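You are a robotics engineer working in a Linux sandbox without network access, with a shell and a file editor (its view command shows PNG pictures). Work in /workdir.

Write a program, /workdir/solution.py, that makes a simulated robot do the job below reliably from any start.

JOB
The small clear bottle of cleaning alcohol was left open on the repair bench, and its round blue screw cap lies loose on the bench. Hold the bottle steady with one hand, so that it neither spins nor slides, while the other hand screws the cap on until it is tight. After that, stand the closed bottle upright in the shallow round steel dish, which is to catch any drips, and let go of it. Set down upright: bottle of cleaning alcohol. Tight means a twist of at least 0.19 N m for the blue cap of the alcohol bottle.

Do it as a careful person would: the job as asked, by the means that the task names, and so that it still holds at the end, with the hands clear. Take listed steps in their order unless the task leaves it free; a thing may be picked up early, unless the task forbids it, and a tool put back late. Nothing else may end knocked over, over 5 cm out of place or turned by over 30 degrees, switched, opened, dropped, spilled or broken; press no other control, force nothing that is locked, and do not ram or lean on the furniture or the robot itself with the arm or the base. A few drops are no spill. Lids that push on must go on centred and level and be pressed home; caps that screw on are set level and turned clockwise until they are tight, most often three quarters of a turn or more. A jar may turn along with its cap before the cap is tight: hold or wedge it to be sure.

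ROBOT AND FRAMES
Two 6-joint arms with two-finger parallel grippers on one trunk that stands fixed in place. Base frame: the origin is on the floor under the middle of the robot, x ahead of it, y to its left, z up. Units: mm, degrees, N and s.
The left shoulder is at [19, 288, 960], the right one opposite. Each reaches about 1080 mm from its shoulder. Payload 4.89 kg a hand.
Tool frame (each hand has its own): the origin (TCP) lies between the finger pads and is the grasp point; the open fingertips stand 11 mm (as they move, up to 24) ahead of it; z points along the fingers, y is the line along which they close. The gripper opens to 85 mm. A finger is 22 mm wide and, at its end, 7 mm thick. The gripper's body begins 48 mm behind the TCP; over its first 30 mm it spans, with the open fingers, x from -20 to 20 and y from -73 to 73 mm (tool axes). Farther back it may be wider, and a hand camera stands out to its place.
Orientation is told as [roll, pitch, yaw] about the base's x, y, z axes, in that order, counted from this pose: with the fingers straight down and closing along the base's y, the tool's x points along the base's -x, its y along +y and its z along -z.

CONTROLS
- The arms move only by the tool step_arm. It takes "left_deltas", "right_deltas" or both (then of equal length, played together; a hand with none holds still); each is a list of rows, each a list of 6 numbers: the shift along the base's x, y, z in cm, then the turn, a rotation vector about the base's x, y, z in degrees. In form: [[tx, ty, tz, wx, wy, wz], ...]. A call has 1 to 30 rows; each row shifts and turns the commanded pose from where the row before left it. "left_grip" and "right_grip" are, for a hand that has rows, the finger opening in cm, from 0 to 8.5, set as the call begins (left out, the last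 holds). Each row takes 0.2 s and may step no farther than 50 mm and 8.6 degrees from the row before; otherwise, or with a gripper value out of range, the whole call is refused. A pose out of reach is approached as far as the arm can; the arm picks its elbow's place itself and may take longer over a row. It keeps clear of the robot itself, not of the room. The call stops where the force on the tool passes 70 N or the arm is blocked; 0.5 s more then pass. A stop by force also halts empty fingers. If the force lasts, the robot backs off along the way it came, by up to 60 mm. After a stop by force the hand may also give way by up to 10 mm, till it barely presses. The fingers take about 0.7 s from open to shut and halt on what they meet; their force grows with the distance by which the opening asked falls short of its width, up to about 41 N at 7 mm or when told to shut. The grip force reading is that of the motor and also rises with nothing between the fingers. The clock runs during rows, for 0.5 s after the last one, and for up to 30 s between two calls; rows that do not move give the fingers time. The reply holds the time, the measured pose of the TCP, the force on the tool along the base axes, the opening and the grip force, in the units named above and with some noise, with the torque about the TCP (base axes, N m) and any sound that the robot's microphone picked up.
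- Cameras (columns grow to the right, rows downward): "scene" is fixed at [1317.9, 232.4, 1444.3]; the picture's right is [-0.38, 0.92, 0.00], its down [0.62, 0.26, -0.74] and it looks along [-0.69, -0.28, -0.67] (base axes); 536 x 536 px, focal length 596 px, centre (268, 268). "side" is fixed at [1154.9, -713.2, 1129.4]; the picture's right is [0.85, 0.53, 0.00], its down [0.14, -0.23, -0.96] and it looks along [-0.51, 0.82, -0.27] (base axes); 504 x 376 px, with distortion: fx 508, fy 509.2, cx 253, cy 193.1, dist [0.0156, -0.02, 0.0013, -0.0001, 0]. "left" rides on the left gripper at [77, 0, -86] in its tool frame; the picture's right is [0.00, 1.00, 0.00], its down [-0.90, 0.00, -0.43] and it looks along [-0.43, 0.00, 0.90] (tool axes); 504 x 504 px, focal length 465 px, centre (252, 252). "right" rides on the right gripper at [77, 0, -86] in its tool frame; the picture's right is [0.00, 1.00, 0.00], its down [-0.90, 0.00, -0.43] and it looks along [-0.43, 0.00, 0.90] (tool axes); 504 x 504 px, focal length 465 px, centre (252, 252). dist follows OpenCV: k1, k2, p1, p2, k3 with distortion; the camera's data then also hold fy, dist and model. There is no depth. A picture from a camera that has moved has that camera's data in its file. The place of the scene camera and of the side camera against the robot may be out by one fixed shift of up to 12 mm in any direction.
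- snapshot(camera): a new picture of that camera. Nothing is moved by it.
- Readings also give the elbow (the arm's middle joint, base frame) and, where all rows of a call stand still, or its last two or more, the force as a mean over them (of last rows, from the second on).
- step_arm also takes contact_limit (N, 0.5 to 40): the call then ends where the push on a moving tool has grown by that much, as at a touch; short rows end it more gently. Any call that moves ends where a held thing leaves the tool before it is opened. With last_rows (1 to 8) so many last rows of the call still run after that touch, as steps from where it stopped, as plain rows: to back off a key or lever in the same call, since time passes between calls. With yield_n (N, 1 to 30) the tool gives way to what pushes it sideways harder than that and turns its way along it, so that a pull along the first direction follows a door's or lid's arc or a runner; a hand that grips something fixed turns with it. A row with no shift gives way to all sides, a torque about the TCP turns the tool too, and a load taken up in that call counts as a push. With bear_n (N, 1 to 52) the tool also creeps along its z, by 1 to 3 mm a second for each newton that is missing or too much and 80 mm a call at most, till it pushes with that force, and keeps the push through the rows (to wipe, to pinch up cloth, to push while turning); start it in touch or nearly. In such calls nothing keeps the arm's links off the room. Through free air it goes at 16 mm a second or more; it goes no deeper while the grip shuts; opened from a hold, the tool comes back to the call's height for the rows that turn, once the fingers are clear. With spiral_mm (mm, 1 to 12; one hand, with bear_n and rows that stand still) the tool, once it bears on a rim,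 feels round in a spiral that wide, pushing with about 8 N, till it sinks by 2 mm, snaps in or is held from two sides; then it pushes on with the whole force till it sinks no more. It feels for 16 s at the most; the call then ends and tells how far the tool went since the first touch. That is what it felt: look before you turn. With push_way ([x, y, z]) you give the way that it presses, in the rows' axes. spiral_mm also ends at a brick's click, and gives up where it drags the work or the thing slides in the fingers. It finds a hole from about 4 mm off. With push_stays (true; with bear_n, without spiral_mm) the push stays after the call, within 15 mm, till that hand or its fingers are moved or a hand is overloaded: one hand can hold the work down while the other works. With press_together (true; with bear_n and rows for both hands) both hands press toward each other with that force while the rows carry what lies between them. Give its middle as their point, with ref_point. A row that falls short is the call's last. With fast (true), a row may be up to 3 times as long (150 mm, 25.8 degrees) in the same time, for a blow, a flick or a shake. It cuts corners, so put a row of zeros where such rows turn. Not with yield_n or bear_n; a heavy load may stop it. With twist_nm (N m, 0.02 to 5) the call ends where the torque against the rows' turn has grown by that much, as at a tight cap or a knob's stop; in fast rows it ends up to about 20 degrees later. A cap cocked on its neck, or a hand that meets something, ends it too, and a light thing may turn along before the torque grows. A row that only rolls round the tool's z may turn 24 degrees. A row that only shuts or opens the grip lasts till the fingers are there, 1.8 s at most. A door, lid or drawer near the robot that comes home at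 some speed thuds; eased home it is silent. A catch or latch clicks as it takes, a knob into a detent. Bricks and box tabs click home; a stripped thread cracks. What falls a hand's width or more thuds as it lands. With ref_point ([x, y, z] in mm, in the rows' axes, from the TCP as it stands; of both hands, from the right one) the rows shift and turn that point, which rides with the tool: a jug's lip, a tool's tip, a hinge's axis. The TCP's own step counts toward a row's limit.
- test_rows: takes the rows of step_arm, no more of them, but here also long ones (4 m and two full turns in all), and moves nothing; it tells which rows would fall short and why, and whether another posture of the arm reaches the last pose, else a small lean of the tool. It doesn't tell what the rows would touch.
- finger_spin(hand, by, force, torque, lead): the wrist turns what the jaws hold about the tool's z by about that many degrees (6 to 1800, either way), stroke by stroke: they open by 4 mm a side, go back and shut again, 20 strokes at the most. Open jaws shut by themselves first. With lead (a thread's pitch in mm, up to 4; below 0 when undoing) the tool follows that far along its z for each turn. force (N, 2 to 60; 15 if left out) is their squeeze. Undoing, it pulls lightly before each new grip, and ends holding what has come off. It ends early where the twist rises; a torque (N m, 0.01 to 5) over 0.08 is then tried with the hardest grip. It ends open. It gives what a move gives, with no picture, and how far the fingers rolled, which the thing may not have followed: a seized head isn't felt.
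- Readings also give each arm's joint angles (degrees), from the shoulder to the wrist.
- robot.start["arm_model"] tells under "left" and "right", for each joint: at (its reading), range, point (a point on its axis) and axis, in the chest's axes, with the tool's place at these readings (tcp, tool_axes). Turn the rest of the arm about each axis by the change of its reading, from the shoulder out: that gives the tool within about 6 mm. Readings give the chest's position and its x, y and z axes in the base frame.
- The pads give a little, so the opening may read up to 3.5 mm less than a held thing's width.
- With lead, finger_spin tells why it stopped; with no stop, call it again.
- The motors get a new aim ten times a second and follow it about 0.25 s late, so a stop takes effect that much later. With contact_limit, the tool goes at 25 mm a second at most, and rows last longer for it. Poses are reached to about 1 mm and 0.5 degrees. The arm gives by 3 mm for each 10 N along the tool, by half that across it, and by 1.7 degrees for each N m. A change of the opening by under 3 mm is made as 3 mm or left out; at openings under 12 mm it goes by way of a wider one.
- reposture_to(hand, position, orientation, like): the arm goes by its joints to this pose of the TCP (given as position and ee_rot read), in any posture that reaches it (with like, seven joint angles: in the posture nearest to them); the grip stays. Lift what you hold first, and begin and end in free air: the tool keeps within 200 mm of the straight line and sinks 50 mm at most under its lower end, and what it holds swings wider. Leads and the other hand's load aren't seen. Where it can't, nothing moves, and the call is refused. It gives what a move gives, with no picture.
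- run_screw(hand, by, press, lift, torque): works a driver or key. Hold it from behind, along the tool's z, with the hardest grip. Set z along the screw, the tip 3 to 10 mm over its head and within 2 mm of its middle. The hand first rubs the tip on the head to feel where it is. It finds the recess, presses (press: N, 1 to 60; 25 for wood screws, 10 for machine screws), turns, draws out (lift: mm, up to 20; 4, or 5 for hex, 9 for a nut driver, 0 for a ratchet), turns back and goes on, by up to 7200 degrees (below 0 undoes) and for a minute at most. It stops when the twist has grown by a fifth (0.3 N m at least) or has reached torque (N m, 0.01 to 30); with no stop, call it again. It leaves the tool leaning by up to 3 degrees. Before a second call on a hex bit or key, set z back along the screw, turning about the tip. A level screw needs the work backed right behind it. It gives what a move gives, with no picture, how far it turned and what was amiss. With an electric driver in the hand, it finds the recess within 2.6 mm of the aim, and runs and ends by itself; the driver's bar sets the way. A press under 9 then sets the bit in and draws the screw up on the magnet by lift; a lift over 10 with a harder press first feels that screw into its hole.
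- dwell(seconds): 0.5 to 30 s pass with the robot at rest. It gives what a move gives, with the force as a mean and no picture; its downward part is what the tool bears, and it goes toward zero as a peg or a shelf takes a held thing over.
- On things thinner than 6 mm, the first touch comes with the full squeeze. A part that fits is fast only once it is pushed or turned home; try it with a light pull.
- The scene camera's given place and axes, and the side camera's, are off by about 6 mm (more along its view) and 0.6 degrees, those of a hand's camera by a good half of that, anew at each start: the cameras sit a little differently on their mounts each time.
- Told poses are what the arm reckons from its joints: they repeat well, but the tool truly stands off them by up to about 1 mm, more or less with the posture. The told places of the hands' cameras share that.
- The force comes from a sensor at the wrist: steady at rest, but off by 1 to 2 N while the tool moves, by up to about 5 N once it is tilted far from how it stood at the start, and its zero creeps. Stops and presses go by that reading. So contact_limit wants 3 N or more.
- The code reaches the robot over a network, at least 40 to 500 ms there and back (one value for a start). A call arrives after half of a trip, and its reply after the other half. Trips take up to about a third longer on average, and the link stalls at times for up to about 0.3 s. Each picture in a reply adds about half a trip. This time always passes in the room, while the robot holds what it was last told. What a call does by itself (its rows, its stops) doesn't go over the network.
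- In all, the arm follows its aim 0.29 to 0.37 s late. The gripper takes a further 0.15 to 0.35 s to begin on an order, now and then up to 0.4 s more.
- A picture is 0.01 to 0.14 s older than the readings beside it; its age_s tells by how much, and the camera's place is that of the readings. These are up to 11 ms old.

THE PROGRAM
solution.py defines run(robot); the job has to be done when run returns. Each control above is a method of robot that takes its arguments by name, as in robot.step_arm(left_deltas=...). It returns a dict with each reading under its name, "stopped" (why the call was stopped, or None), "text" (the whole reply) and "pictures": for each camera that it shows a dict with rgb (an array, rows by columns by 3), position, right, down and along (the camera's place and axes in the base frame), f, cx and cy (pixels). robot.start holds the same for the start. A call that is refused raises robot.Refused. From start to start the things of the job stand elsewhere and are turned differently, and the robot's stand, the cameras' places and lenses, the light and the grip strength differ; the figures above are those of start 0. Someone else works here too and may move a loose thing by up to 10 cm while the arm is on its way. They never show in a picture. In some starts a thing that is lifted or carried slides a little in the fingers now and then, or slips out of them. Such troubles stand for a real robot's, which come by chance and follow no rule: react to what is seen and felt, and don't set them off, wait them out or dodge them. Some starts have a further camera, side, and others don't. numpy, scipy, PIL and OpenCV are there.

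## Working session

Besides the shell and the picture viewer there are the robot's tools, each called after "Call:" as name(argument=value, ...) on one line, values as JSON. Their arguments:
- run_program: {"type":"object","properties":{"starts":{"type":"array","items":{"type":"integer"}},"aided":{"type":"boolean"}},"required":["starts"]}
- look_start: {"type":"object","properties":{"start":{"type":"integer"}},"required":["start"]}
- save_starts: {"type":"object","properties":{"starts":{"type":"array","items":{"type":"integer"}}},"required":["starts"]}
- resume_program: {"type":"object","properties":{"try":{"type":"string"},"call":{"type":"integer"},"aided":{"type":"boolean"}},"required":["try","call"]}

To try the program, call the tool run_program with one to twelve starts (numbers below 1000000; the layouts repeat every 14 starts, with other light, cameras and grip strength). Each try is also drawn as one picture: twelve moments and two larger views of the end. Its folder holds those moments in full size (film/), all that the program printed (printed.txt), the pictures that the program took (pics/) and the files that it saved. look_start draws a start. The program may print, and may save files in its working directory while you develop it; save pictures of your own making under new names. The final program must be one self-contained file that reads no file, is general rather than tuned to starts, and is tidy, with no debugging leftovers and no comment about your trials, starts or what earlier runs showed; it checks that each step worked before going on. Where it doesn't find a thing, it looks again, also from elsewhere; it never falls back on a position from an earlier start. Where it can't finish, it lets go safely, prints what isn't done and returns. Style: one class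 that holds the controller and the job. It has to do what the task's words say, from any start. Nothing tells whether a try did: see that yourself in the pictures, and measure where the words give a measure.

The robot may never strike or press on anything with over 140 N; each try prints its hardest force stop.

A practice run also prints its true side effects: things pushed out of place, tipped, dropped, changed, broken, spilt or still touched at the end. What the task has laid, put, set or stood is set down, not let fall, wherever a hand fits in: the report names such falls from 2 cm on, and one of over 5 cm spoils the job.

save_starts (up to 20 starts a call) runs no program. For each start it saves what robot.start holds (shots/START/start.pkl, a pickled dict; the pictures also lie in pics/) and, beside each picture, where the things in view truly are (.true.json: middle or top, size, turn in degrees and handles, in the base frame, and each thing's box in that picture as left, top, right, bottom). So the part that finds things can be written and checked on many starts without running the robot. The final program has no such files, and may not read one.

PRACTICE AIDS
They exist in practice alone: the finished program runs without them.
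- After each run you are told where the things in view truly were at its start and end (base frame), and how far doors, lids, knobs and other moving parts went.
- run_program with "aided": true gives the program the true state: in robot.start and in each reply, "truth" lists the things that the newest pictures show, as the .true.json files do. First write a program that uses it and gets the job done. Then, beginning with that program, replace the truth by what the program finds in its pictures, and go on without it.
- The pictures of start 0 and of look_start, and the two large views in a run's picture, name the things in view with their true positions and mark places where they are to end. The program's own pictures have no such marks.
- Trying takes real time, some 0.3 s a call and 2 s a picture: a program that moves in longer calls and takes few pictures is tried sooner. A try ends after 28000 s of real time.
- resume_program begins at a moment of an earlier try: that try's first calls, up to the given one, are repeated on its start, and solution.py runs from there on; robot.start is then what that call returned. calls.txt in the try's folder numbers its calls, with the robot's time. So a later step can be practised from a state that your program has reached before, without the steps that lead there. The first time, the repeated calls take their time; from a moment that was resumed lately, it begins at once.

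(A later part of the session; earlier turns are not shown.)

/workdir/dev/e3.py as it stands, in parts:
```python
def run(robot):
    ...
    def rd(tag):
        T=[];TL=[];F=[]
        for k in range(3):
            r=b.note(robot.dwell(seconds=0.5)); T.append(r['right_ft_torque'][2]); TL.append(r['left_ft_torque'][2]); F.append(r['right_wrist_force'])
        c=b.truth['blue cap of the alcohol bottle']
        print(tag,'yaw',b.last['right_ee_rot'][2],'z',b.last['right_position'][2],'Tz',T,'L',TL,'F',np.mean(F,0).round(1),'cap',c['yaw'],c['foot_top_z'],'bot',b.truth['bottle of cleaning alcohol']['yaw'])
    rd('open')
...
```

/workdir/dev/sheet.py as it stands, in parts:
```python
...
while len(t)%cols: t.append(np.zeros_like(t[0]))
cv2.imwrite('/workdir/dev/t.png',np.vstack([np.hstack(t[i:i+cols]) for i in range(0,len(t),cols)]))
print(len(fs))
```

```bash
cd /workdir; head -n 14 runs/006_start2/printed.txt | cut -c1-160; cat >> dev/base.py <<'E'
_print=print
def print(*a):
    with open('log.txt','a') as f: _print(*a,file=f)
E
cat dev/base.py dev/e4.py > solution.py
```

```text
start 0.0 bot[920, -41, 810]/0 blu[756, -80, 766]/0 ste[1020, 83, 772]/0 L [697.5, 335.8, 1041.1] 85.1 R [654.1, -256.5, 1052.1] 85.1
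Lover 3.9 bot[920, -41, 810]/0 blu[756, -80, 766]/0 ste[1020, 83, 772]/0 L [539.8, 220.3, 1020.2] 85.1 R [654.1, -256.5, 1052.1] 85.1
Rhigh 6.7 bot[920, -41, 810]/0 blu[756, -80, 766]/0 ste[1020, 83, 772]/0 L [540.1, 220.2, 1020.2] 85.1 R [756.1, -79.8, 1020.2] 45.1
Ropp0 11.5 bot[920, -41, 810]/0 blu[756, -80, 766]/0 ste[1020, 83, 772]/0 L [540.1, 219.9, 1020.3] 85.1 R [756.4, -80.1, 925.6] 45.1
Rhov0 14.6 bot[920, -41, 810]/0 blu[756, -80, 766]/0 ste[1020, 83, 772]/0 L [540.1, 219.9, 1020.3] 85.1 R [756.1, -80.1, 925.7] 45.1
Rlow0 17.0 bot[920, -41, 810]/0 blu[756, -80, 766]/0 ste[1020, 83, 772]/0 L [540.1, 219.9, 1020.3] 85.1 R [755.6, -80.6, 804.7] 45.1
touch 781.5
Rpre 21.3 bot[920, -41, 810]/0 blu[756, -80, 766]/0 ste[1020, 83, 772]/0 L [540.1, 219.9, 1020.3] 85.1 R [755.3, -79.6, 784.7] 45.1
Rgrip 23.7 bot[920, -41, 810]/0 blu[756, -80, 766]/0 ste[1020, 83, 772]/0 L [540.1, 219.9, 1020.3] 85.1 R [755.4, -79.6, 784.8] 30.0
grip force 37.7
Rlift 26.2 bot[920, -41, 810]/0 blu[757, -80, 912]/0 ste[1020, 83, 772]/0 L [540.1, 219.9, 1020.3] 85.1 R [756.0, -80.4, 930.9] 30.0
La0 31.7 bot[920, -41, 810]/0 blu[858, -156, 911]/0 ste[1020, 83, 772]/0 L [769.7, 39.5, 900.3] 85.1 R [858.0, -155.8, 929.3] 30.0
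Lb0 35.5 bot[920, -41, 810]/0 blu[859, -155, 911]/0 ste[1020, 83, 772]/0 L [858.2, -7.5, 813.8] 85.1 R [858.2, -155.4, 929.1] 30.0
Lc0 38.1 bot[920, -41, 810]/0 blu[859, -156, 911]/0 ste[1020, 83, 772]/0 L [916.3, -39.2, 813.5] 85.1 R [858.3, -155.7, 929.3] 30.0
```

Call:
run_program(starts=[0,3,4,5,6,7,8,9,10,11,12,13], aided=true)

```text
start 0: the program ran to its end; ended at 92 s after 70 calls; force stops 0; side effects: none; picture: runs/007_start0/film.png
truly, at the start (base frame, mm): bottle of cleaning alcohol middle [828.0, -79.0, 810.0], turned 68.0 degrees; steel screw dish middle [992.0, 13.0, 772.0], turned 59.0 degrees; white cotton wipe middle [644.0, -243.0, 760.0], its own corners [[608.0, -204.0, 760.0], [609.0, -275.0, 760.0], [679.0, -282.0, 760.0], [678.0, -211.0, 760.0]], 100% lying open; blue cap of the alcohol bottle middle [760.0, -130.0, 766.0], turned -90.0 degrees
truly, at the end (base frame, mm): bottle of cleaning alcohol middle [993.0, 12.0, 814.0], turned 78.0 degrees; steel screw dish middle [992.0, 13.0, 772.0], turned 59.0 degrees; blue cap of the alcohol bottle middle [993.0, 12.0, 860.0], turned -55.0 degrees; white diffuser plate middle [1025.0, 305.0, 761.0], turned 0.0 degrees; white cotton wipe middle [644.0, -243.0, 760.0], its own corners [[608.0, -204.0, 760.0], [609.0, -275.0, 760.0], [679.0, -282.0, 760.0], [678.0, -211.0, 760.0]], 100% lying open; brown power board middle [900.0, -230.0, 773.0], turned -82.0 degrees; small drawer marked CAPS 400V middle [1188.0, -78.0, 855.0], slid to 0.0 (shut 0.0, open 110.0); small drawer marked SCREWS middle [1188.0, -78.0, 799.0], slid to 0.0 (shut 0.0, open 110.0); glass rinsing cup middle [1070.0, -230.0, 785.0], turned -90.0 degrees; small drawer marked RESISTORS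 middle [1188.0, -78.0, 967.0], slid to 0.0 (shut 0.0, open 110.0); small drawer marked SPACERS middle [1188.0, -190.0, 855.0], slid to 0.0 (shut 0.0, open 110.0); small drawer marked CLIPS middle [1188.0, -190.0, 799.0], slid to 0.0 (shut 0.0, open 110.0); small drawer marked LENSES middle [1188.0, -190.0, 911.0], slid to 0.0 (shut 0.0, open 110.0); small parts cabinet middle [1195.0, -190.0, 884.0], turned -90.0 degrees; small drawer marked FEET middle [1188.0, -190.0, 967.0], slid to 0.0 (shut 0.0, open 110.0)
truly, parts that move: small drawer marked RESISTORS slides from 0 (shut) to 110 (open) mm: 0 at the start, 0 to 0 on the way, 0 at the end; small drawer marked FEET slides from 0 (shut) to 110 (open) mm: 0 at the start, 0 to 0 on the way, 0 at the end; small drawer marked FUSES slides from 0 (shut) to 110 (open) mm: 0 at the start, 0 to 0 on the way, 0 at the end; small drawer marked LENSES slides from 0 (shut) to 110 (open) mm: 0 at the start, 0 to 0 on the way, 0 at the end; small drawer marked CAPS 400V slides from 0 (shut) to 110 (open) mm: 0 at the start, 0 to 0 on the way, 0 at the end; small drawer marked SPACERS slides from 0 (shut) to 110 (open) mm: 0 at the start, 0 to 0 on the way, 0 at the end; small drawer marked SCREWS slides from 0 (shut) to 110 (open) mm: 0 at the start, 0 to 0 on the way, 0 at the end; small drawer marked CLIPS slides from 0 (shut) to 110 (open) mm: 0 at the start, 0 to 0 on the way, 0 at the end

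start 3: the program ran to its end; ended at 54 s after 36 calls; force stops 0; side effects: alcohol bottle is still touched; picture: runs/007_start3/film.png
truly, at the start (base frame, mm): bottle of cleaning alcohol middle [737.0, 147.0, 810.0], turned -65.0 degrees; steel screw dish middle [940.0, 76.0, 772.0], turned -22.0 degrees; blue cap of the alcohol bottle middle [670.0, -42.0, 766.0], turned -90.0 degrees; white cotton wipe middle [644.0, -193.0, 760.0], its own corners [[608.0, -154.0, 760.0], [609.0, -225.0, 760.0], [679.0, -232.0, 760.0], [678.0, -161.0, 760.0]], 100% lying open; white diffuser plate middle [935.0, 393.0, 761.0], turned 0.0 degrees; brown power board middle [810.0, -142.0, 773.0], turned -82.0 degrees
truly, at the end (base frame, mm): bottle of cleaning alcohol middle [737.0, 147.0, 810.0], turned -64.0 degrees; steel screw dish middle [940.0, 76.0, 772.0], turned -22.0 degrees; blue cap of the alcohol bottle middle [688.0, 26.0, 766.0], turned -166.0 degrees; brown power board middle [810.0, -142.0, 773.0], turned -82.0 degrees; white diffuser plate middle [935.0, 393.0, 761.0], turned 0.0 degrees; white cotton wipe middle [644.0, -193.0, 760.0], its own corners [[608.0, -154.0, 760.0], [609.0, -225.0, 760.0], [679.0, -232.0, 760.0], [678.0, -161.0, 760.0]], 100% lying open; glass rinsing cup middle [980.0, -142.0, 785.0], turned -90.0 degrees
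truly, parts that move: top drawer of the chest slides from 0 (shut) to 380 (open) mm: 0 at the start, 0 to 0 on the way, 0 at the end

start 4: the program ran to its end; ended at 87 s after 70 calls; force stops 0; side effects: none; picture: runs/007_start4/film.png
truly, at the start (base frame, mm): bottle of cleaning alcohol middle [676.0, 75.0, 810.0], turned 59.0 degrees; steel screw dish middle [974.0, 104.0, 772.0], turned 68.0 degrees; white cotton wipe middle [594.0, -143.0, 760.0], its own corners [[558.0, -104.0, 760.0], [559.0, -175.0, 760.0], [629.0, -182.0, 760.0], [628.0, -111.0, 760.0]], 100% lying open; brown power board middle [728.0, -130.0, 773.0], turned -82.0 degrees; blue cap of the alcohol bottle middle [588.0, -30.0, 766.0], turned -90.0 degrees; white diffuser plate middle [853.0, 405.0, 761.0], turned 0.0 degrees; glass rinsing cup middle [898.0, -130.0, 785.0], turned -90.0 degrees
truly, at the end (base frame, mm): bottle of cleaning alcohol middle [975.0, 104.0, 814.0], turned 69.0 degrees; steel screw dish middle [974.0, 104.0, 772.0], turned 68.0 degrees; blue cap of the alcohol bottle middle [975.0, 104.0, 860.0], turned -61.0 degrees; brown power board middle [728.0, -130.0, 773.0], turned -82.0 degrees; white diffuser plate middle [853.0, 405.0, 761.0], turned 0.0 degrees; glass rinsing cup middle [898.0, -130.0, 785.0], turned -90.0 degrees; small drawer marked CAPS 400V middle [1138.0, 22.0, 855.0], slid to 0.0 (shut 0.0, open 110.0); small drawer marked SCREWS middle [1138.0, 22.0, 799.0], slid to 0.0 (shut 0.0, open 110.0); small drawer marked FUSES middle [1138.0, 22.0, 911.0], slid to 0.0 (shut 0.0, open 110.0); white cotton wipe middle [594.0, -143.0, 760.0], its own corners [[558.0, -104.0, 760.0], [559.0, -175.0, 760.0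], [629.0, -182.0, 760.0], [628.0, -111.0, 760.0]], 100% lying open; small drawer marked RESISTORS middle [1138.0, 22.0, 967.0], slid to 0.0 (shut 0.0, open 110.0); small drawer marked SPACERS middle [1138.0, -90.0, 855.0], slid to 0.0 (shut 0.0, open 110.0); small drawer marked CLIPS middle [1138.0, -90.0, 799.0], slid to 0.0 (shut 0.0, open 110.0); small drawer marked LENSES middle [1138.0, -90.0, 911.0], slid to 0.0 (shut 0.0, open 110.0); small parts cabinet middle [1145.0, -90.0, 884.0], turned -90.0 degrees; small drawer marked FEET middle [1138.0, -90.0, 967.0], slid to 0.0 (shut 0.0, open 110.0)
truly, parts that move: small drawer marked FEET slides from 0 (shut) to 110 (open) mm: 0 at the start, 0 to 0 on the way, 0 at the end; small drawer marked RESISTORS slides from 0 (shut) to 110 (open) mm: 0 at the start, 0 to 0 on the way, 0 at the end; small drawer marked LENSES slides from 0 (shut) to 110 (open) mm: 0 at the start, 0 to 0 on the way, 0 at the end; small drawer marked FUSES slides from 0 (shut) to 110 (open) mm: 0 at the start, 0 to 0 on the way, 0 at the end; small drawer marked SPACERS slides from 0 (shut) to 110 (open) mm: 0 at the start, 0 to 0 on the way, 0 at the end; small drawer marked CAPS 400V slides from 0 (shut) to 110 (open) mm: 0 at the start, 0 to 0 on the way, 0 at the end; small drawer marked CLIPS slides from 0 (shut) to 110 (open) mm: 0 at the start, 0 to 0 on the way, 0 at the end; small drawer marked SCREWS slides from 0 (shut) to 110 (open) mm: 0 at the start, 0 to 0 on the way, 0 at the end

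start 5: the program ran to its end; ended at 109 s after 70 calls; force stops 0; side effects: none; picture: runs/007_start5/film.png
truly, at the start (base frame, mm): bottle of cleaning alcohol middle [688.0, 134.0, 810.0], turned -85.0 degrees; steel screw dish middle [875.0, 107.0, 772.0], turned 17.0 degrees; white cotton wipe middle [644.0, -143.0, 760.0], its own corners [[608.0, -104.0, 760.0], [609.0, -175.0, 760.0], [679.0, -182.0, 760.0], [678.0, -111.0, 760.0]], 100% lying open; blue cap of the alcohol bottle middle [670.0, 2.0, 766.0], turned -90.0 degrees; brown power board middle [810.0, -98.0, 773.0], turned -82.0 degrees; white diffuser plate middle [935.0, 437.0, 761.0], turned 0.0 degrees
truly, at the end (base frame, mm): bottle of cleaning alcohol middle [875.0, 107.0, 814.0], turned -81.0 degrees; steel screw dish middle [875.0, 107.0, 772.0], turned 17.0 degrees; blue cap of the alcohol bottle middle [875.0, 107.0, 860.0], turned -97.0 degrees; brown power board middle [810.0, -98.0, 773.0], turned -82.0 degrees; white cotton wipe middle [644.0, -143.0, 760.0], its own corners [[608.0, -104.0, 760.0], [609.0, -175.0, 760.0], [679.0, -182.0, 760.0], [678.0, -111.0, 760.0]], 100% lying open; glass rinsing cup middle [980.0, -98.0, 785.0], turned -90.0 degrees; white diffuser plate middle [935.0, 437.0, 761.0], turned 0.0 degrees; small drawer marked CAPS 400V middle [1188.0, 22.0, 855.0], slid to 0.0 (shut 0.0, open 110.0); small drawer marked SCREWS middle [1188.0, 22.0, 799.0], slid to 0.0 (shut 0.0, open 110.0)
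truly, parts that move: small drawer marked CAPS 400V slides from 0 (shut) to 110 (open) mm: 0 at the start, 0 to 0 on the way, 0 at the end; small drawer marked SCREWS slides from 0 (shut) to 110 (open) mm: 0 at the start, 0 to 0 on the way, 0 at the end; small drawer marked SPACERS slides from 0 (shut) to 110 (open) mm: 0 at the start, 0 to 0 on the way, 0 at the end; small drawer marked CLIPS slides from 0 (shut) to 110 (open) mm: 0 at the start, 0 to 0 on the way, 0 at the end; small drawer marked DUDS slides from 0 (shut) to 110 (open) mm: 0 at the start, 0 to 0 on the way, 0 at the end; small drawer marked CAPS 35V slides from 0 (shut) to 110 (open) mm: 0 at the start, 0 to 0 on the way, 0 at the end

start 6: the program ran to its end; ended at 87 s after 71 calls; force stops 0; side effects: none; picture: runs/007_start6/film.png
truly, at the start (base frame, mm): bottle of cleaning alcohol middle [716.0, 16.0, 810.0], turned -157.0 degrees; steel screw dish middle [930.0, 19.0, 772.0], turned 72.0 degrees; white cotton wipe middle [644.0, -193.0, 760.0], its own corners [[608.0, -154.0, 760.0], [609.0, -225.0, 760.0], [680.0, -232.0, 760.0], [678.0, -161.0, 760.0]], 100% lying open; blue cap of the alcohol bottle middle [638.0, -80.0, 766.0], turned -90.0 degrees; brown power board middle [778.0, -180.0, 773.0], turned -82.0 degrees
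truly, at the end (base frame, mm): bottle of cleaning alcohol middle [931.0, 19.0, 814.0], turned -150.0 degrees; steel screw dish middle [930.0, 19.0, 772.0], turned 72.0 degrees; blue cap of the alcohol bottle middle [931.0, 19.0, 860.0], turned -69.0 degrees; brown power board middle [778.0, -180.0, 773.0], turned -82.0 degrees; white cotton wipe middle [644.0, -193.0, 760.0], its own corners [[608.0, -154.0, 760.0], [609.0, -225.0, 760.0], [680.0, -232.0, 760.0], [678.0, -161.0, 760.0]], 100% lying open; glass rinsing cup middle [948.0, -180.0, 785.0], turned -90.0 degrees; white diffuser plate middle [903.0, 355.0, 761.0], turned 0.0 degrees; small drawer marked CAPS 400V middle [1188.0, -28.0, 855.0], slid to 0.0 (shut 0.0, open 110.0); small drawer marked SCREWS middle [1188.0, -28.0, 799.0], slid to 0.0 (shut 0.0, open 110.0); small drawer marked FUSES middle [1188.0, -28.0, 911.0], slid to 0.0 (shut 0.0, open 110.0); small drawer marked SPACERS middle [1188.0, -140.0, 855.0], slid to 0.0 (shut 0.0, open 110.0); small drawer marked CLIPS middle [1188.0, -140.0, 799.0], slid to 0.0 (shut 0.0, open 110.0); small parts cabinet middle [1195.0, -140.0, 884.0], turned -90.0 degrees
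truly, parts that move: small drawer marked CAPS 400V slides from 0 (shut) to 110 (open) mm: 0 at the start, 0 to 0 on the way, 0 at the end; small drawer marked SCREWS slides from 0 (shut) to 110 (open) mm: 0 at the start, 0 to 0 on the way, 0 at the end; small drawer marked FUSES slides from 0 (shut) to 110 (open) mm: 0 at the start, 0 to 0 on the way, 0 at the end; small drawer marked SPACERS slides from 0 (shut) to 110 (open) mm: 0 at the start, 0 to 0 on the way, 0 at the end; small drawer marked CLIPS slides from 0 (shut) to 110 (open) mm: 0 at the start, 0 to 0 on the way, 0 at the end; small drawer marked DUDS slides from 0 (shut) to 110 (open) mm: 0 at the start, 0 to 0 on the way, 0 at the end; small drawer marked CAPS 35V slides from 0 (shut) to 110 (open) mm: 0 at the start, 0 to 0 on the way, 0 at the end

start 7: the program ran to its end; ended at 93 s after 72 calls; force stops 0; side effects: none; picture: runs/007_start7/film.png
truly, at the start (base frame, mm): bottle of cleaning alcohol middle [740.0, 139.0, 810.0], turned 120.0 degrees; steel screw dish middle [979.0, 94.0, 772.0], turned 69.0 degrees; white cotton wipe middle [644.0, -143.0, 760.0], its own corners [[608.0, -104.0, 760.0], [609.0, -175.0, 760.0], [679.0, -182.0, 760.0], [678.0, -111.0, 760.0]], 100% lying open; brown power board middle [810.0, -61.0, 773.0], turned -82.0 degrees; blue cap of the alcohol bottle middle [670.0, 39.0, 766.0], turned -90.0 degrees; glass rinsing cup middle [980.0, -61.0, 785.0], turned -90.0 degrees
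truly, at the end (base frame, mm): bottle of cleaning alcohol middle [978.0, 94.0, 814.0], turned 123.0 degrees; steel screw dish middle [979.0, 94.0, 772.0], turned 69.0 degrees; blue cap of the alcohol bottle middle [978.0, 94.0, 860.0], turned -70.0 degrees; brown power board middle [810.0, -61.0, 773.0], turned -82.0 degrees; glass rinsing cup middle [980.0, -61.0, 785.0], turned -90.0 degrees; white cotton wipe middle [644.0, -143.0, 760.0], its own corners [[608.0, -104.0, 760.0], [609.0, -175.0, 760.0], [679.0, -182.0, 760.0], [678.0, -111.0, 760.0]], 100% lying open; small drawer marked CAPS 400V middle [1188.0, 22.0, 855.0], slid to 0.0 (shut 0.0, open 110.0); small drawer marked SCREWS middle [1188.0, 22.0, 799.0], slid to 0.0 (shut 0.0, open 110.0); small drawer marked FUSES middle [1188.0, 22.0, 911.0], slid to 0.0 (shut 0.0, open 110.0); white diffuser plate middle [935.0, 474.0, 761.0], turned 0.0 degrees; small drawer marked RESISTORS middle [1188.0, 22.0, 967.0], slid to 0.0 (shut 0.0, open 110.0); small drawer marked SPACERS middle [1188.0, -90.0, 855.0], slid to 0.0 (shut 0.0, open 110.0); small drawer marked CLIPS middle [1188.0, -90.0, 799.0], slid to 0.0 (shut 0.0, open 110.0); small drawer marked LENSES middle [1188.0, -90.0, 911.0], slid to 0.0 (shut 0.0, open 110.0); small parts cabinet middle [1195.0, -90.0, 884.0], turned -90.0 degrees; small drawer marked FEET middle [1188.0, -90.0, 967.0], slid to 0.0 (shut 0.0, open 110.0)
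truly, parts that move: small drawer marked FEET slides from 0 (shut) to 110 (open) mm: 0 at the start, 0 to 0 on the way, 0 at the end; small drawer marked LENSES slides from 0 (shut) to 110 (open) mm: 0 at the start, 0 to 0 on the way, 0 at the end; small drawer marked RESISTORS slides from 0 (shut) to 110 (open) mm: 0 at the start, 0 to 0 on the way, 0 at the end; small drawer marked CAPS 400V slides from 0 (shut) to 110 (open) mm: 0 at the start, 0 to 0 on the way, 0 at the end; small drawer marked SCREWS slides from 0 (shut) to 110 (open) mm: 0 at the start, 0 to 0 on the way, 0 at the end; small drawer marked FUSES slides from 0 (shut) to 110 (open) mm: 0 at the start, 0 to 0 on the way, 0 at the end; small drawer marked SPACERS slides from 0 (shut) to 110 (open) mm: 0 at the start, 0 to 0 on the way, 0 at the end; small drawer marked CLIPS slides from 0 (shut) to 110 (open) mm: 0 at the start, 0 to 0 on the way, 0 at the end

start 8: the program ran to its end; ended at 86 s after 70 calls; force stops 0; side effects: none; picture: runs/007_start8/film.png
truly, at the start (base frame, mm): bottle of cleaning alcohol middle [718.0, 94.0, 810.0], turned -72.0 degrees; steel screw dish middle [836.0, 53.0, 772.0], turned 79.0 degrees; white cotton wipe middle [644.0, -243.0, 760.0], its own corners [[608.0, -204.0, 760.0], [609.0, -275.0, 760.0], [679.0, -282.0, 760.0], [678.0, -211.0, 760.0]], 100% lying open; blue cap of the alcohol bottle middle [670.0, -75.0, 766.0], turned -90.0 degrees; brown power board middle [810.0, -175.0, 773.0], turned -82.0 degrees
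truly, at the end (base frame, mm): bottle of cleaning alcohol middle [837.0, 51.0, 814.0], turned -72.0 degrees; steel screw dish middle [836.0, 53.0, 772.0], turned 79.0 degrees; blue cap of the alcohol bottle middle [837.0, 51.0, 860.0], turned -107.0 degrees; brown power board middle [810.0, -175.0, 773.0], turned -82.0 degrees; white cotton wipe middle [644.0, -243.0, 760.0], its own corners [[608.0, -204.0, 760.0], [609.0, -275.0, 760.0], [679.0, -282.0, 760.0], [678.0, -211.0, 760.0]], 100% lying open; white diffuser plate middle [935.0, 360.0, 761.0], turned 0.0 degrees; glass rinsing cup middle [980.0, -175.0, 785.0], turned -90.0 degrees
truly, parts that move: small drawer marked CAPS 400V slides from 0 (shut) to 110 (open) mm: 0 at the start, 0 to 0 on the way, 0 at the end; small drawer marked SCREWS slides from 0 (shut) to 110 (open) mm: 0 at the start, 0 to 0 on the way, 0 at the end; small drawer marked SPACERS slides from 0 (shut) to 110 (open) mm: 0 at the start, 0 to 0 on the way, 0 at the end; small drawer marked CLIPS slides from 0 (shut) to 110 (open) mm: 0 at the start, 0 to 0 on the way, 0 at the end

start 9: the program ran to its end; ended at 100 s after 70 calls; force stops 0; side effects: none; picture: runs/007_start9/film.png
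truly, at the start (base frame, mm): bottle of cleaning alcohol middle [786.0, 71.0, 810.0], turned -22.0 degrees; steel screw dish middle [1026.0, 181.0, 772.0], turned -97.0 degrees; white cotton wipe middle [694.0, -143.0, 760.0], its own corners [[658.0, -104.0, 760.0], [659.0, -175.0, 760.0], [729.0, -182.0, 760.0], [728.0, -111.0, 760.0]], 100% lying open; blue cap of the alcohol bottle middle [720.0, 29.0, 766.0], turned -90.0 degrees; brown power board middle [860.0, -71.0, 773.0], turned -82.0 degrees
truly, at the end (base frame, mm): bottle of cleaning alcohol middle [1026.0, 181.0, 814.0], turned -13.0 degrees; steel screw dish middle [1026.0, 181.0, 772.0], turned -97.0 degrees; blue cap of the alcohol bottle middle [1026.0, 181.0, 860.0], turned -43.0 degrees; white diffuser plate middle [985.0, 464.0, 761.0], turned 0.0 degrees; brown power board middle [860.0, -71.0, 773.0], turned -82.0 degrees; white cotton wipe middle [694.0, -143.0, 760.0], its own corners [[658.0, -104.0, 760.0], [659.0, -175.0, 760.0], [729.0, -182.0, 760.0], [728.0, -111.0, 760.0]], 100% lying open; glass rinsing cup middle [1030.0, -71.0, 785.0], turned -90.0 degrees; small drawer marked CAPS 400V middle [1238.0, 22.0, 855.0], slid to 0.0 (shut 0.0, open 110.0); small drawer marked SCREWS middle [1238.0, 22.0, 799.0], slid to 0.0 (shut 0.0, open 110.0); small drawer marked SPACERS middle [1238.0, -90.0, 855.0], slid to 0.0 (shut 0.0, open 110.0); small drawer marked CLIPS middle [1238.0, -90.0, 799.0], slid to 0.0 (shut 0.0, open 110.0)
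truly, parts that move: small drawer marked CAPS 400V slides from 0 (shut) to 110 (open) mm: 0 at the start, 0 to 0 on the way, 0 at the end; small drawer marked SCREWS slides from 0 (shut) to 110 (open) mm: 0 at the start, 0 to 0 on the way, 0 at the end; small drawer marked SPACERS slides from 0 (shut) to 110 (open) mm: 0 at the start, 0 to 0 on the way, 0 at the end; small drawer marked CLIPS slides from 0 (shut) to 110 (open) mm: 0 at the start, 0 to 0 on the way, 0 at the end; small drawer marked FUSES slides from 0 (shut) to 110 (open) mm: 0 at the start, 0 to 0 on the way, 0 at the end

start 10: the program ran to its end; ended at 118 s after 81 calls; force stops 0; side effects: screw dish was pushed out of place; picture: runs/007_start10/film.png
truly, at the start (base frame, mm): bottle of cleaning alcohol middle [785.0, 50.0, 810.0], turned -160.0 degrees; steel screw dish middle [918.0, -51.0, 772.0], turned 32.0 degrees; white cotton wipe middle [644.0, -243.0, 760.0], its own corners [[608.0, -204.0, 760.0], [609.0, -275.0, 760.0], [679.0, -282.0, 760.0], [678.0, -211.0, 760.0]], 100% lying open; blue cap of the alcohol bottle middle [712.0, -130.0, 766.0], turned -90.0 degrees; brown power board middle [852.0, -230.0, 773.0], turned -82.0 degrees; white diffuser plate middle [977.0, 305.0, 761.0], turned 0.0 degrees
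truly, at the end (base frame, mm): bottle of cleaning alcohol middle [979.0, -88.0, 810.0], turned -157.0 degrees; steel screw dish middle [1045.0, -125.0, 772.0], turned 31.0 degrees; blue cap of the alcohol bottle middle [979.0, -88.0, 856.0], turned -86.0 degrees; brown power board middle [852.0, -230.0, 773.0], turned -82.0 degrees; glass rinsing cup middle [1022.0, -230.0, 785.0], turned -90.0 degrees; white cotton wipe middle [644.0, -243.0, 760.0], its own corners [[608.0, -204.0, 760.0], [609.0, -275.0, 760.0], [679.0, -282.0, 760.0], [678.0, -211.0, 760.0]], 100% lying open; small drawer marked CAPS 400V middle [1188.0, -78.0, 855.0], slid to 0.0 (shut 0.0, open 110.0); small drawer marked FUSES middle [1188.0, -78.0, 911.0], slid to 0.0 (shut 0.0, open 110.0); small drawer marked SCREWS middle [1188.0, -78.0, 799.0], slid to 0.0 (shut 0.0, open 110.0); small drawer marked RESISTORS middle [1188.0, -78.0, 967.0], slid to 0.0 (shut 0.0, open 110.0); small drawer marked SPACERS middle [1188.0, -190.0, 855.0], slid to 0.0 (shut 0.0, open 110.0); small drawer marked LENSES middle [1188.0, -190.0, 911.0], slid to 0.0 (shut 0.0, open 110.0); small drawer marked CLIPS middle [1188.0, -190.0, 799.0], slid to 0.0 (shut 0.0, open 110.0); white diffuser plate middle [977.0, 305.0, 761.0], turned 0.0 degrees; small drawer marked FEET middle [1188.0, -190.0, 967.0], slid to 0.0 (shut 0.0, open 110.0); small parts cabinet middle [1195.0, -190.0, 884.0], turned -90.0 degrees
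truly, parts that move: small drawer marked SCREWS slides from 0 (shut) to 110 (open) mm: 0 at the start, 0 to 0 on the way, 0 at the end; small drawer marked CAPS 400V slides from 0 (shut) to 110 (open) mm: 0 at the start, 0 to 0 on the way, 0 at the end; small drawer marked FUSES slides from 0 (shut) to 110 (open) mm: 0 at the start, 0 to 0 on the way, 0 at the end; small drawer marked RESISTORS slides from 0 (shut) to 110 (open) mm: 0 at the start, 0 to 0 on the way, 0 at the end; small drawer marked FEET slides from 0 (shut) to 110 (open) mm: 0 at the start, 0 to 0 on the way, 0 at the end; small drawer marked SALVAGE slides from 0 (shut) to 110 (open) mm: 0 at the start, 0 to 0 on the way, 0 at the end; small drawer marked LENSES slides from 0 (shut) to 110 (open) mm: 0 at the start, 0 to 0 on the way, 0 at the end; small drawer marked CELLS slides from 0 (shut) to 110 (open) mm: 0 at the start, 0 to 0 on the way, 0 at the end

start 11: the program ran to its end; ended at 121 s after 74 calls; force stops 0; side effects: none; picture: runs/007_start11/film.png
truly, at the start (base frame, mm): bottle of cleaning alcohol middle [835.0, 65.0, 810.0], turned 71.0 degrees; steel screw dish middle [965.0, 25.0, 772.0], turned 88.0 degrees; white cotton wipe middle [694.0, -193.0, 760.0], its own corners [[658.0, -154.0, 760.0], [659.0, -225.0, 760.0], [729.0, -232.0, 760.0], [728.0, -161.0, 760.0]], 100% lying open; blue cap of the alcohol bottle middle [761.0, -80.0, 766.0], turned -90.0 degrees
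truly, at the end (base frame, mm): bottle of cleaning alcohol middle [967.0, 24.0, 814.0], turned 72.0 degrees; steel screw dish middle [965.0, 25.0, 772.0], turned 88.0 degrees; blue cap of the alcohol bottle middle [967.0, 24.0, 860.0], turned -79.0 degrees; white cotton wipe middle [694.0, -193.0, 760.0], its own corners [[658.0, -154.0, 760.0], [659.0, -225.0, 760.0], [729.0, -232.0, 760.0], [728.0, -161.0, 760.0]], 100% lying open; brown power board middle [901.0, -180.0, 773.0], turned -82.0 degrees; white diffuser plate middle [1026.0, 355.0, 761.0], turned 0.0 degrees; glass rinsing cup middle [1071.0, -180.0, 785.0], turned -90.0 degrees; small drawer marked CAPS 400V middle [1238.0, -28.0, 855.0], slid to 0.0 (shut 0.0, open 110.0); small drawer marked SCREWS middle [1238.0, -28.0, 799.0], slid to 0.0 (shut 0.0, open 110.0); small drawer marked SPACERS middle [1238.0, -140.0, 855.0], slid to 0.0 (shut 0.0, open 110.0); small drawer marked CLIPS middle [1238.0, -140.0, 799.0], slid to 0.0 (shut 0.0, open 110.0); small drawer marked LENSES middle [1238.0, -140.0, 911.0], slid to 0.0 (shut 0.0, open 110.0)
truly, parts that move: small drawer marked SCREWS slides from 0 (shut) to 110 (open) mm: 0 at the start, 0 to 0 on the way, 0 at the end; small drawer marked CAPS 400V slides from 0 (shut) to 110 (open) mm: 0 at the start, 0 to 0 on the way, 0 at the end; small drawer marked SPACERS slides from 0 (shut) to 110 (open) mm: 0 at the start, 0 to 0 on the way, 0 at the end; small drawer marked CLIPS slides from 0 (shut) to 110 (open) mm: 0 at the start, 0 to 0 on the way, 0 at the end; small drawer marked LENSES slides from 0 (shut) to 110 (open) mm: 0 at the start, 0 to 0 on the way, 0 at the end; small drawer marked DUDS slides from 0 (shut) to 110 (open) mm: 0 at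 the start, 0 to 0 on the way, 0 at the end; small drawer marked CAPS 35V slides from 0 (shut) to 110 (open) mm: 0 at the start, 0 to 0 on the way, 0 at the end; small drawer marked CELLS slides from 0 (shut) to 110 (open) mm: 0 at the start, 0 to 0 on the way, 0 at the end

start 12: the program ran to its end; ended at 100 s after 70 calls; force stops 0; side effects: none; picture: runs/007_start12/film.png
truly, at the start (base frame, mm): bottle of cleaning alcohol middle [789.0, -8.0, 810.0], turned -48.0 degrees; steel screw dish middle [950.0, -48.0, 772.0], turned 73.0 degrees; white cotton wipe middle [694.0, -243.0, 760.0], its own corners [[658.0, -204.0, 760.0], [659.0, -275.0, 760.0], [729.0, -282.0, 760.0], [728.0, -211.0, 760.0]], 100% lying open; blue cap of the alcohol bottle middle [765.0, -130.0, 766.0], turned -90.0 degrees; brown power board middle [905.0, -230.0, 773.0], turned -82.0 degrees
truly, at the end (base frame, mm): bottle of cleaning alcohol middle [952.0, -49.0, 814.0], turned -45.0 degrees; steel screw dish middle [950.0, -48.0, 772.0], turned 73.0 degrees; blue cap of the alcohol bottle middle [952.0, -49.0, 860.0], turned -101.0 degrees; brown power board middle [905.0, -230.0, 773.0], turned -82.0 degrees; white cotton wipe middle [694.0, -243.0, 760.0], its own corners [[658.0, -204.0, 760.0], [659.0, -275.0, 760.0], [729.0, -282.0, 760.0], [728.0, -211.0, 760.0]], 100% lying open; glass rinsing cup middle [1075.0, -230.0, 785.0], turned -90.0 degrees; white diffuser plate middle [1030.0, 305.0, 761.0], turned 0.0 degrees; small drawer marked CAPS 400V middle [1238.0, -78.0, 855.0], slid to 0.0 (shut 0.0, open 110.0); small drawer marked SCREWS middle [1238.0, -78.0, 799.0], slid to 0.0 (shut 0.0, open 110.0); small drawer marked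 SPACERS middle [1238.0, -190.0, 855.0], slid to 0.0 (shut 0.0, open 110.0); small drawer marked CLIPS middle [1238.0, -190.0, 799.0], slid to 0.0 (shut 0.0, open 110.0)
truly, parts that move: small drawer marked CAPS 400V slides from 0 (shut) to 110 (open) mm: 0 at the start, 0 to 0 on the way, 0 at the end; small drawer marked SCREWS slides from 0 (shut) to 110 (open) mm: 0 at the start, 0 to 0 on the way, 0 at the end; small drawer marked SPACERS slides from 0 (shut) to 110 (open) mm: 0 at the start, 0 to 0 on the way, 0 at the end; small drawer marked CLIPS slides from 0 (shut) to 110 (open) mm: 0 at the start, 0 to 0 on the way, 0 at the end; small drawer marked DUDS slides from 0 (shut) to 110 (open) mm: 0 at the start, 0 to 0 on the way, 0 at the end; small drawer marked CAPS 35V slides from 0 (shut) to 110 (open) mm: 0 at the start, 0 to 0 on the way, 0 at the end; small drawer marked FUSES slides from 0 (shut) to 110 (open) mm: 0 at the start, 0 to 0 on the way, 0 at the end; small drawer marked LENSES slides from 0 (shut) to 110 (open) mm: 0 at the start, 0 to 0 on the way, 0 at the end

start 13: the program ran to its end; ended at 93 s after 70 calls; force stops 0; side effects: none; picture: runs/007_start13/film.png
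truly, at the start (base frame, mm): bottle of cleaning alcohol middle [675.0, 24.0, 810.0], turned 25.0 degrees; steel screw dish middle [869.0, 48.0, 772.0], turned 68.0 degrees; white cotton wipe middle [644.0, -193.0, 760.0], its own corners [[608.0, -154.0, 760.0], [609.0, -225.0, 760.0], [679.0, -232.0, 760.0], [678.0, -161.0, 760.0]], 100% lying open; white diffuser plate middle [911.0, 355.0, 761.0], turned 0.0 degrees; brown power board middle [786.0, -180.0, 773.0], turned -82.0 degrees; blue cap of the alcohol bottle middle [646.0, -80.0, 766.0], turned -90.0 degrees
truly, at the end (base frame, mm): bottle of cleaning alcohol middle [870.0, 49.0, 814.0], turned 34.0 degrees; steel screw dish middle [869.0, 48.0, 772.0], turned 68.0 degrees; blue cap of the alcohol bottle middle [870.0, 49.0, 860.0], turned -92.0 degrees; brown power board middle [786.0, -180.0, 773.0], turned -82.0 degrees; white cotton wipe middle [644.0, -193.0, 760.0], its own corners [[608.0, -154.0, 760.0], [609.0, -225.0, 760.0], [679.0, -232.0, 760.0], [678.0, -161.0, 760.0]], 100% lying open; white diffuser plate middle [911.0, 355.0, 761.0], turned 0.0 degrees; glass rinsing cup middle [956.0, -180.0, 785.0], turned -90.0 degrees; small drawer marked CAPS 400V middle [1188.0, -28.0, 855.0], slid to 0.0 (shut 0.0, open 110.0)
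truly, parts that move: small drawer marked CAPS 400V slides from 0 (shut) to 110 (open) mm: 0 at the start, 0 to 0 on the way, 0 at the end; small drawer marked SCREWS slides from 0 (shut) to 110 (open) mm: 0 at the start, 0 to 0 on the way, 0 at the end; small drawer marked SPACERS slides from 0 (shut) to 110 (open) mm: 0 at the start, 0 to 0 on the way, 0 at the end; small drawer marked CLIPS slides from 0 (shut) to 110 (open) mm: 0 at the start, 0 to 0 on the way, 0 at the end; small drawer marked DUDS slides from 0 (shut) to 110 (open) mm: 0 at the start, 0 to 0 on the way, 0 at the end; small drawer marked CAPS 35V slides from 0 (shut) to 110 (open) mm: 0 at the start, 0 to 0 on the way, 0 at the end
```

```bash
cd /workdir; sed -n '7,$p' runs/007_start3/log.txt | cut -c1-140; echo; grep -A14 '^Ltight' runs/007_start10/log.txt | cut -c1-140; echo; for i in 0 4 5 6 7 8 9 10 11 12 13; do echo $i $(grep -h -E '^(turned|grip force|touch)' runs/007_start$i/log.txt | tr '\n' ' ') $(grep -E '^(Lhov|Lup|Labove0)' runs/007_start$i/log.txt | awk '{print $1,$5,$8}'); done
```

```text
touch 781.2
Rpre 23.2 bot[737, 147, 810]/0 blu[670, -42, 766]/0 ste[940, 76, 772]/0 L [539.8, 220.4, 1020.2] 85.0 R [670.0, -41.7, 784.3] 45.2
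Rgrip 26.0 bot[737, 147, 810]/0 blu[671, -42, 767]/0 ste[940, 76, 772]/0 L [539.8, 220.4, 1020.2] 85.0 R [670.0, -41.7, 784.2] 30.4
grip force 37.4
Rlift 28.9 bot[737, 147, 810]/0 blu[670, -43, 913]/0 ste[940, 76, 772]/0 L [539.9, 220.4, 1020.2] 85.0 R [669.8, -42.6, 930.6] 30.4
La0 33.5 bot[737, 147, 810]/0 blu[688, 26, 912]/0 ste[940, 76, 772]/0 L [578.8, 210.2, 899.9] 85.0 R [688.0, 26.3, 930.1] 30.4
Lb0 37.7 bot[737, 147, 810]/0 blu[688, 26, 912]/0 ste[940, 76, 772]/0 L [671.9, 172.8, 814.1] 85.0 R [687.9, 26.4, 930.1] 30.4
Lc0 40.7 bot[737, 147, 810]/0 blu[688, 26, 912]/0 ste[940, 76, 772]/0 L [733.8, 148.1, 814.3] 85.0 R [687.9, 26.4, 930.0] 30.4
Lgrip 44.3 bot[737, 147, 810]/0 blu[688, 26, 912]/0 ste[940, 76, 772]/0 L [733.7, 148.2, 814.5] 47.6 R [687.9, 26.6, 930.0] 30.4
grip force 36.3
Rwait 46.6 bot[737, 147, 810]/0 blu[688, 26, 766]/0 ste[940, 76, 772]/0 L [733.7, 148.1, 814.5] 47.6 R [688.0, 26.6, 930.1] 0.0
Lhi 49.3 bot[737, 148, 810]/0 blu[688, 26, 766]/0 ste[940, 76, 772]/0 L [733.7, 148.3, 814.5] 47.6 R [736.8, 147.0, 905.1] 0.0
Lhov 52.3 bot[737, 147, 810]/0 blu[688, 26, 766]/0 ste[940, 76, 772]/0 L [733.7, 148.0, 814.5] 47.6 R [736.7, 146.9, 891.5] 0.0
Rneck 52.3 bot[737, 147, 810]/0 blu[688, 26, 766]/0 ste[940, 76, 772]/0 L [733.7, 148.0, 814.5] 47.6 R [736.7, 146.9, 891.5] 0.0
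LOST
Slost 52.3 bot[737, 147, 810]/0 blu[688, 26, 766]/0 ste[940, 76, 772]/0 L [733.7, 148.0, 814.5] 47.6 R [736.7, 146.9, 891.5] 0.0

Ltight 90.6 bot[786, 51, 810]/0 blu[786, 51, 856]/0 ste[918, -51, 772]/0 L [781.4, 52.3, 814.2] 46.7 R [717.8, -82.1, 960.8] 45.1
Rdish 93.3 bot[786, 51, 810]/0 blu[786, 51, 856]/0 ste[918, -51, 772]/0 L [781.5, 52.3, 814.2] 46.7 R [760.1, -221.3, 1019.5] 45.1
Sdish 93.3 bot[786, 51, 810]/0 blu[786, 51, 856]/0 ste[918, -51, 772]/0 L [781.5, 52.3, 814.2] 46.7 R [760.1, -221.3, 1019.5] 45.1
Lup 96.1 bot[786, 51, 818]/1 blu[786, 51, 864]/1 ste[918, -51, 772]/0 L [781.6, 52.4, 848.7] 46.4 R [760.2, -221.1, 1019.5] 45.1
Lnear0 98.8 bot[843, -9, 819]/1 blu[844, -8, 865]/1 ste[918, -51, 772]/0 L [839.5, -7.5, 849.7] 46.4 R [760.2, -221.1, 1019.5] 45.1
Labove0 101.5 bot[918, -50, 819]/1 blu[918, -50, 864]/1 ste[982, -89, 772]/0 L [913.9, -49.0, 849.3] 46.4 R [760.2, -221.1, 1019.5] 45.1
Rabove0 101.5 bot[918, -50, 819]/1 blu[918, -50, 864]/1 ste[982, -89, 772]/0 L [913.9, -49.0, 849.3] 46.4 R [760.2, -221.1, 1019.5] 45.1
Lnear1 103.8 bot[908, -47, 818]/1 blu[908, -47, 864]/1 ste[982, -89, 772]/0 L [903.7, -45.3, 849.0] 46.4 R [760.2, -221.1, 1019.5] 45.1
Labove1 106.3 bot[980, -87, 818]/1 blu[980, -87, 864]/1 ste[1045, -125, 772]/0 L [976.0, -85.7, 849.0] 46.4 R [760.2, -221.1, 1019.5] 45.1
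Rabove1 106.3 bot[980, -87, 818]/1 blu[980, -87, 864]/1 ste[1045, -125, 772]/0 L [976.0, -85.7, 849.0] 46.4 R [760.2, -221.1, 1019.5] 45.1
Lnear2 108.7 bot[970, -83, 818]/1 blu[971, -83, 864]/1 ste[1045, -125, 772]/0 L [966.3, -81.6, 848.5] 46.4 R [760.3, -221.1, 1019.5] 45.1
Labove2 110.4 bot[979, -88, 818]/1 blu[979, -87, 864]/1 ste[1045, -125, 772]/0 L [974.7, -86.4, 848.3] 46.4 R [760.3, -221.1, 1019.5] 45.1
Rabove2 110.4 bot[979, -88, 818]/1 blu[979, -87, 864]/1 ste[1045, -125, 772]/0 L [974.7, -86.4, 848.3] 46.4 R [760.3, -221.1, 1019.5] 45.1
[19.5, 86.4, 0.0, 2.6, -12.3, -81.0, -1.7]
Ldown 112.6 bot[979, -88, 817]/1 blu[979, -88, 863]/1 ste[1045, -125, 772]/0 L [975.1, -86.8, 847.8] 46.4 R [760.2, -221.1, 1019.5] 45.1

0 touch 781.6 grip force 40.8 grip force 39.7 turned 264.4 T 0.32 F [0.9, -0.6, 2.9] -66.0 Lhov 810]/0 874]/0 Lup 845]/0 891]/0 Labove0 845]/0 891]/0
4 touch 781.6 grip force 41.9 grip force 39.4 turned 264.3 T 0.32 F [-0.1, -0.5, 2.8] -72.0 Lhov 810]/0 873]/0 Lup 845]/0 891]/0 Labove0 845]/0 891]/0
5 touch 781.7 grip force 39.4 grip force 39.3 turned 264.4 T 0.32 F [0.6, -0.5, 3.5] -102.0 Lhov 810]/0 873]/0 Lup 845]/0 890]/0 Labove0 845]/0 890]/0
6 touch 781.6 grip force 21.7 grip force 21.1 turned 269.7 T 0.34 F [-0.1, 0.6, 2.7] -77.0 Lhov 810]/0 874]/0 Lup 845]/0 891]/0 Labove0 844]/0 890]/0
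7 touch 781.7 grip force 40.1 grip force 38.1 turned 274.79999999999995 T 0.33999999999999997 F [0.6, 0.2, 3.4] -74.0 Lhov 810]/0 874]/0 Lup 845]/0 890]/0 Labove0 844]/0 889]/0
8 touch 782.3 grip force 19.3 grip force 19.6 turned 264.6 T 0.33 F [-0.3, 2.8, 4.9] -109.0 Lhov 810]/0 873]/0 Lup 845]/0 891]/0 Labove0 844]/0 890]/0
9 touch 781.3 grip force 30.1 grip force 29.5 turned 264.7 T 0.33 F [0.3, -0.2, 2.9] -54.0 Lhov 810]/0 874]/1 Lup 845]/0 890]/0 Labove0 843]/2 888]/2
10 touch 781.8 grip force 39.8 grip force 39.7 turned 264.6 T 0.32999999999999996 F [0.3, 3.2, 3.6] -89.0 Lhov 810]/0 874]/0 Lup 818]/1 864]/1 Labove0 819]/1 864]/1
11 touch 782.4 grip force 44.6 grip force 43.2 turned 264.7 T 0.32 F [1.2, 0.2, 2.6] -81.0 Lhov 810]/0 873]/0 Lup 845]/0 891]/0 Labove0 846]/0 891]/0
12 touch 782.2 grip force 26.6 grip force 26.8 turned 264.7 T 0.33 F [1.2, -0.5, 2.6] -104.0 Lhov 810]/0 872]/1 Lup 845]/0 891]/0 Labove0 845]/0 891]/0
13 touch 781.7 grip force 19.6 grip force 19.6 turned 264.5 T 0.37 F [0.4, -0.1, 2.9] -102.0 Lhov 810]/0 874]/0 Lup 845]/0 890]/0 Labove0 845]/0 891]/0
```

```bash
cd /workdir; cat > dev/ds.py <<'E'
import pickle,glob,cv2,numpy as np,os
def load(pat):
    out=[]
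    for f in sorted(glob.glob(pat)):
        d=pickle.load(open(f,'rb')); d['file']=f; d['tag']=f.split('start')[-1].replace('.pkl',''); out.append(d)
    return out
def tr(d,key):
    v=[v for k,v in d['truth'].items() if k.startswith(key)][0]
    return np.array([*v['centre'][:2],v['foot_top_z'][0]],float)
def sheet(items,cols,sz,out='/workdir/dev/t.png'):
    t=[]
    for tag,im in items:
        im=cv2.cvtColor(np.ascontiguousarray(im),cv2.COLOR_RGB2BGR) if im.ndim==3 else cv2.cvtColor(im,cv2.COLOR_GRAY2BGR)
        s=sz/max(im.shape[:2]); im=cv2.resize(im,None,fx=s,fy=s,interpolation=cv2.INTER_AREA if s<1 else cv2.INTER_CUBIC)
        c=np.zeros((sz,sz,3),np.uint8); c[:im.shape[0],:im.shape[1]]=im[:sz,:sz]
        cv2.putText(c,tag,(4,14),0,0.5,(0,255,255),1); t.append(c)
    while len(t)%cols: t.append(np.zeros_like(t[0]))
    cv2.imwrite(out,np.vstack([np.hstack(t[i:i+cols]) for i in range(0,len(t),cols)]))
E
cd dev; python3 -c "
from ds import *
it=[]
for s in (10,9,3,2):
    for n in ('Lover','La0','Lc0','Lhov','Lnear0' if s!=3 else 'Rlow0','Rdish' if s!=3 else 'Rneck'):
        d=load(f'../runs/00[67]_start{s}/{n}.pkl')[0]; it.append((d['tag'],d['pic']['rgb']))
sheet(it,6,330)"
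```

```text
(no output)
```

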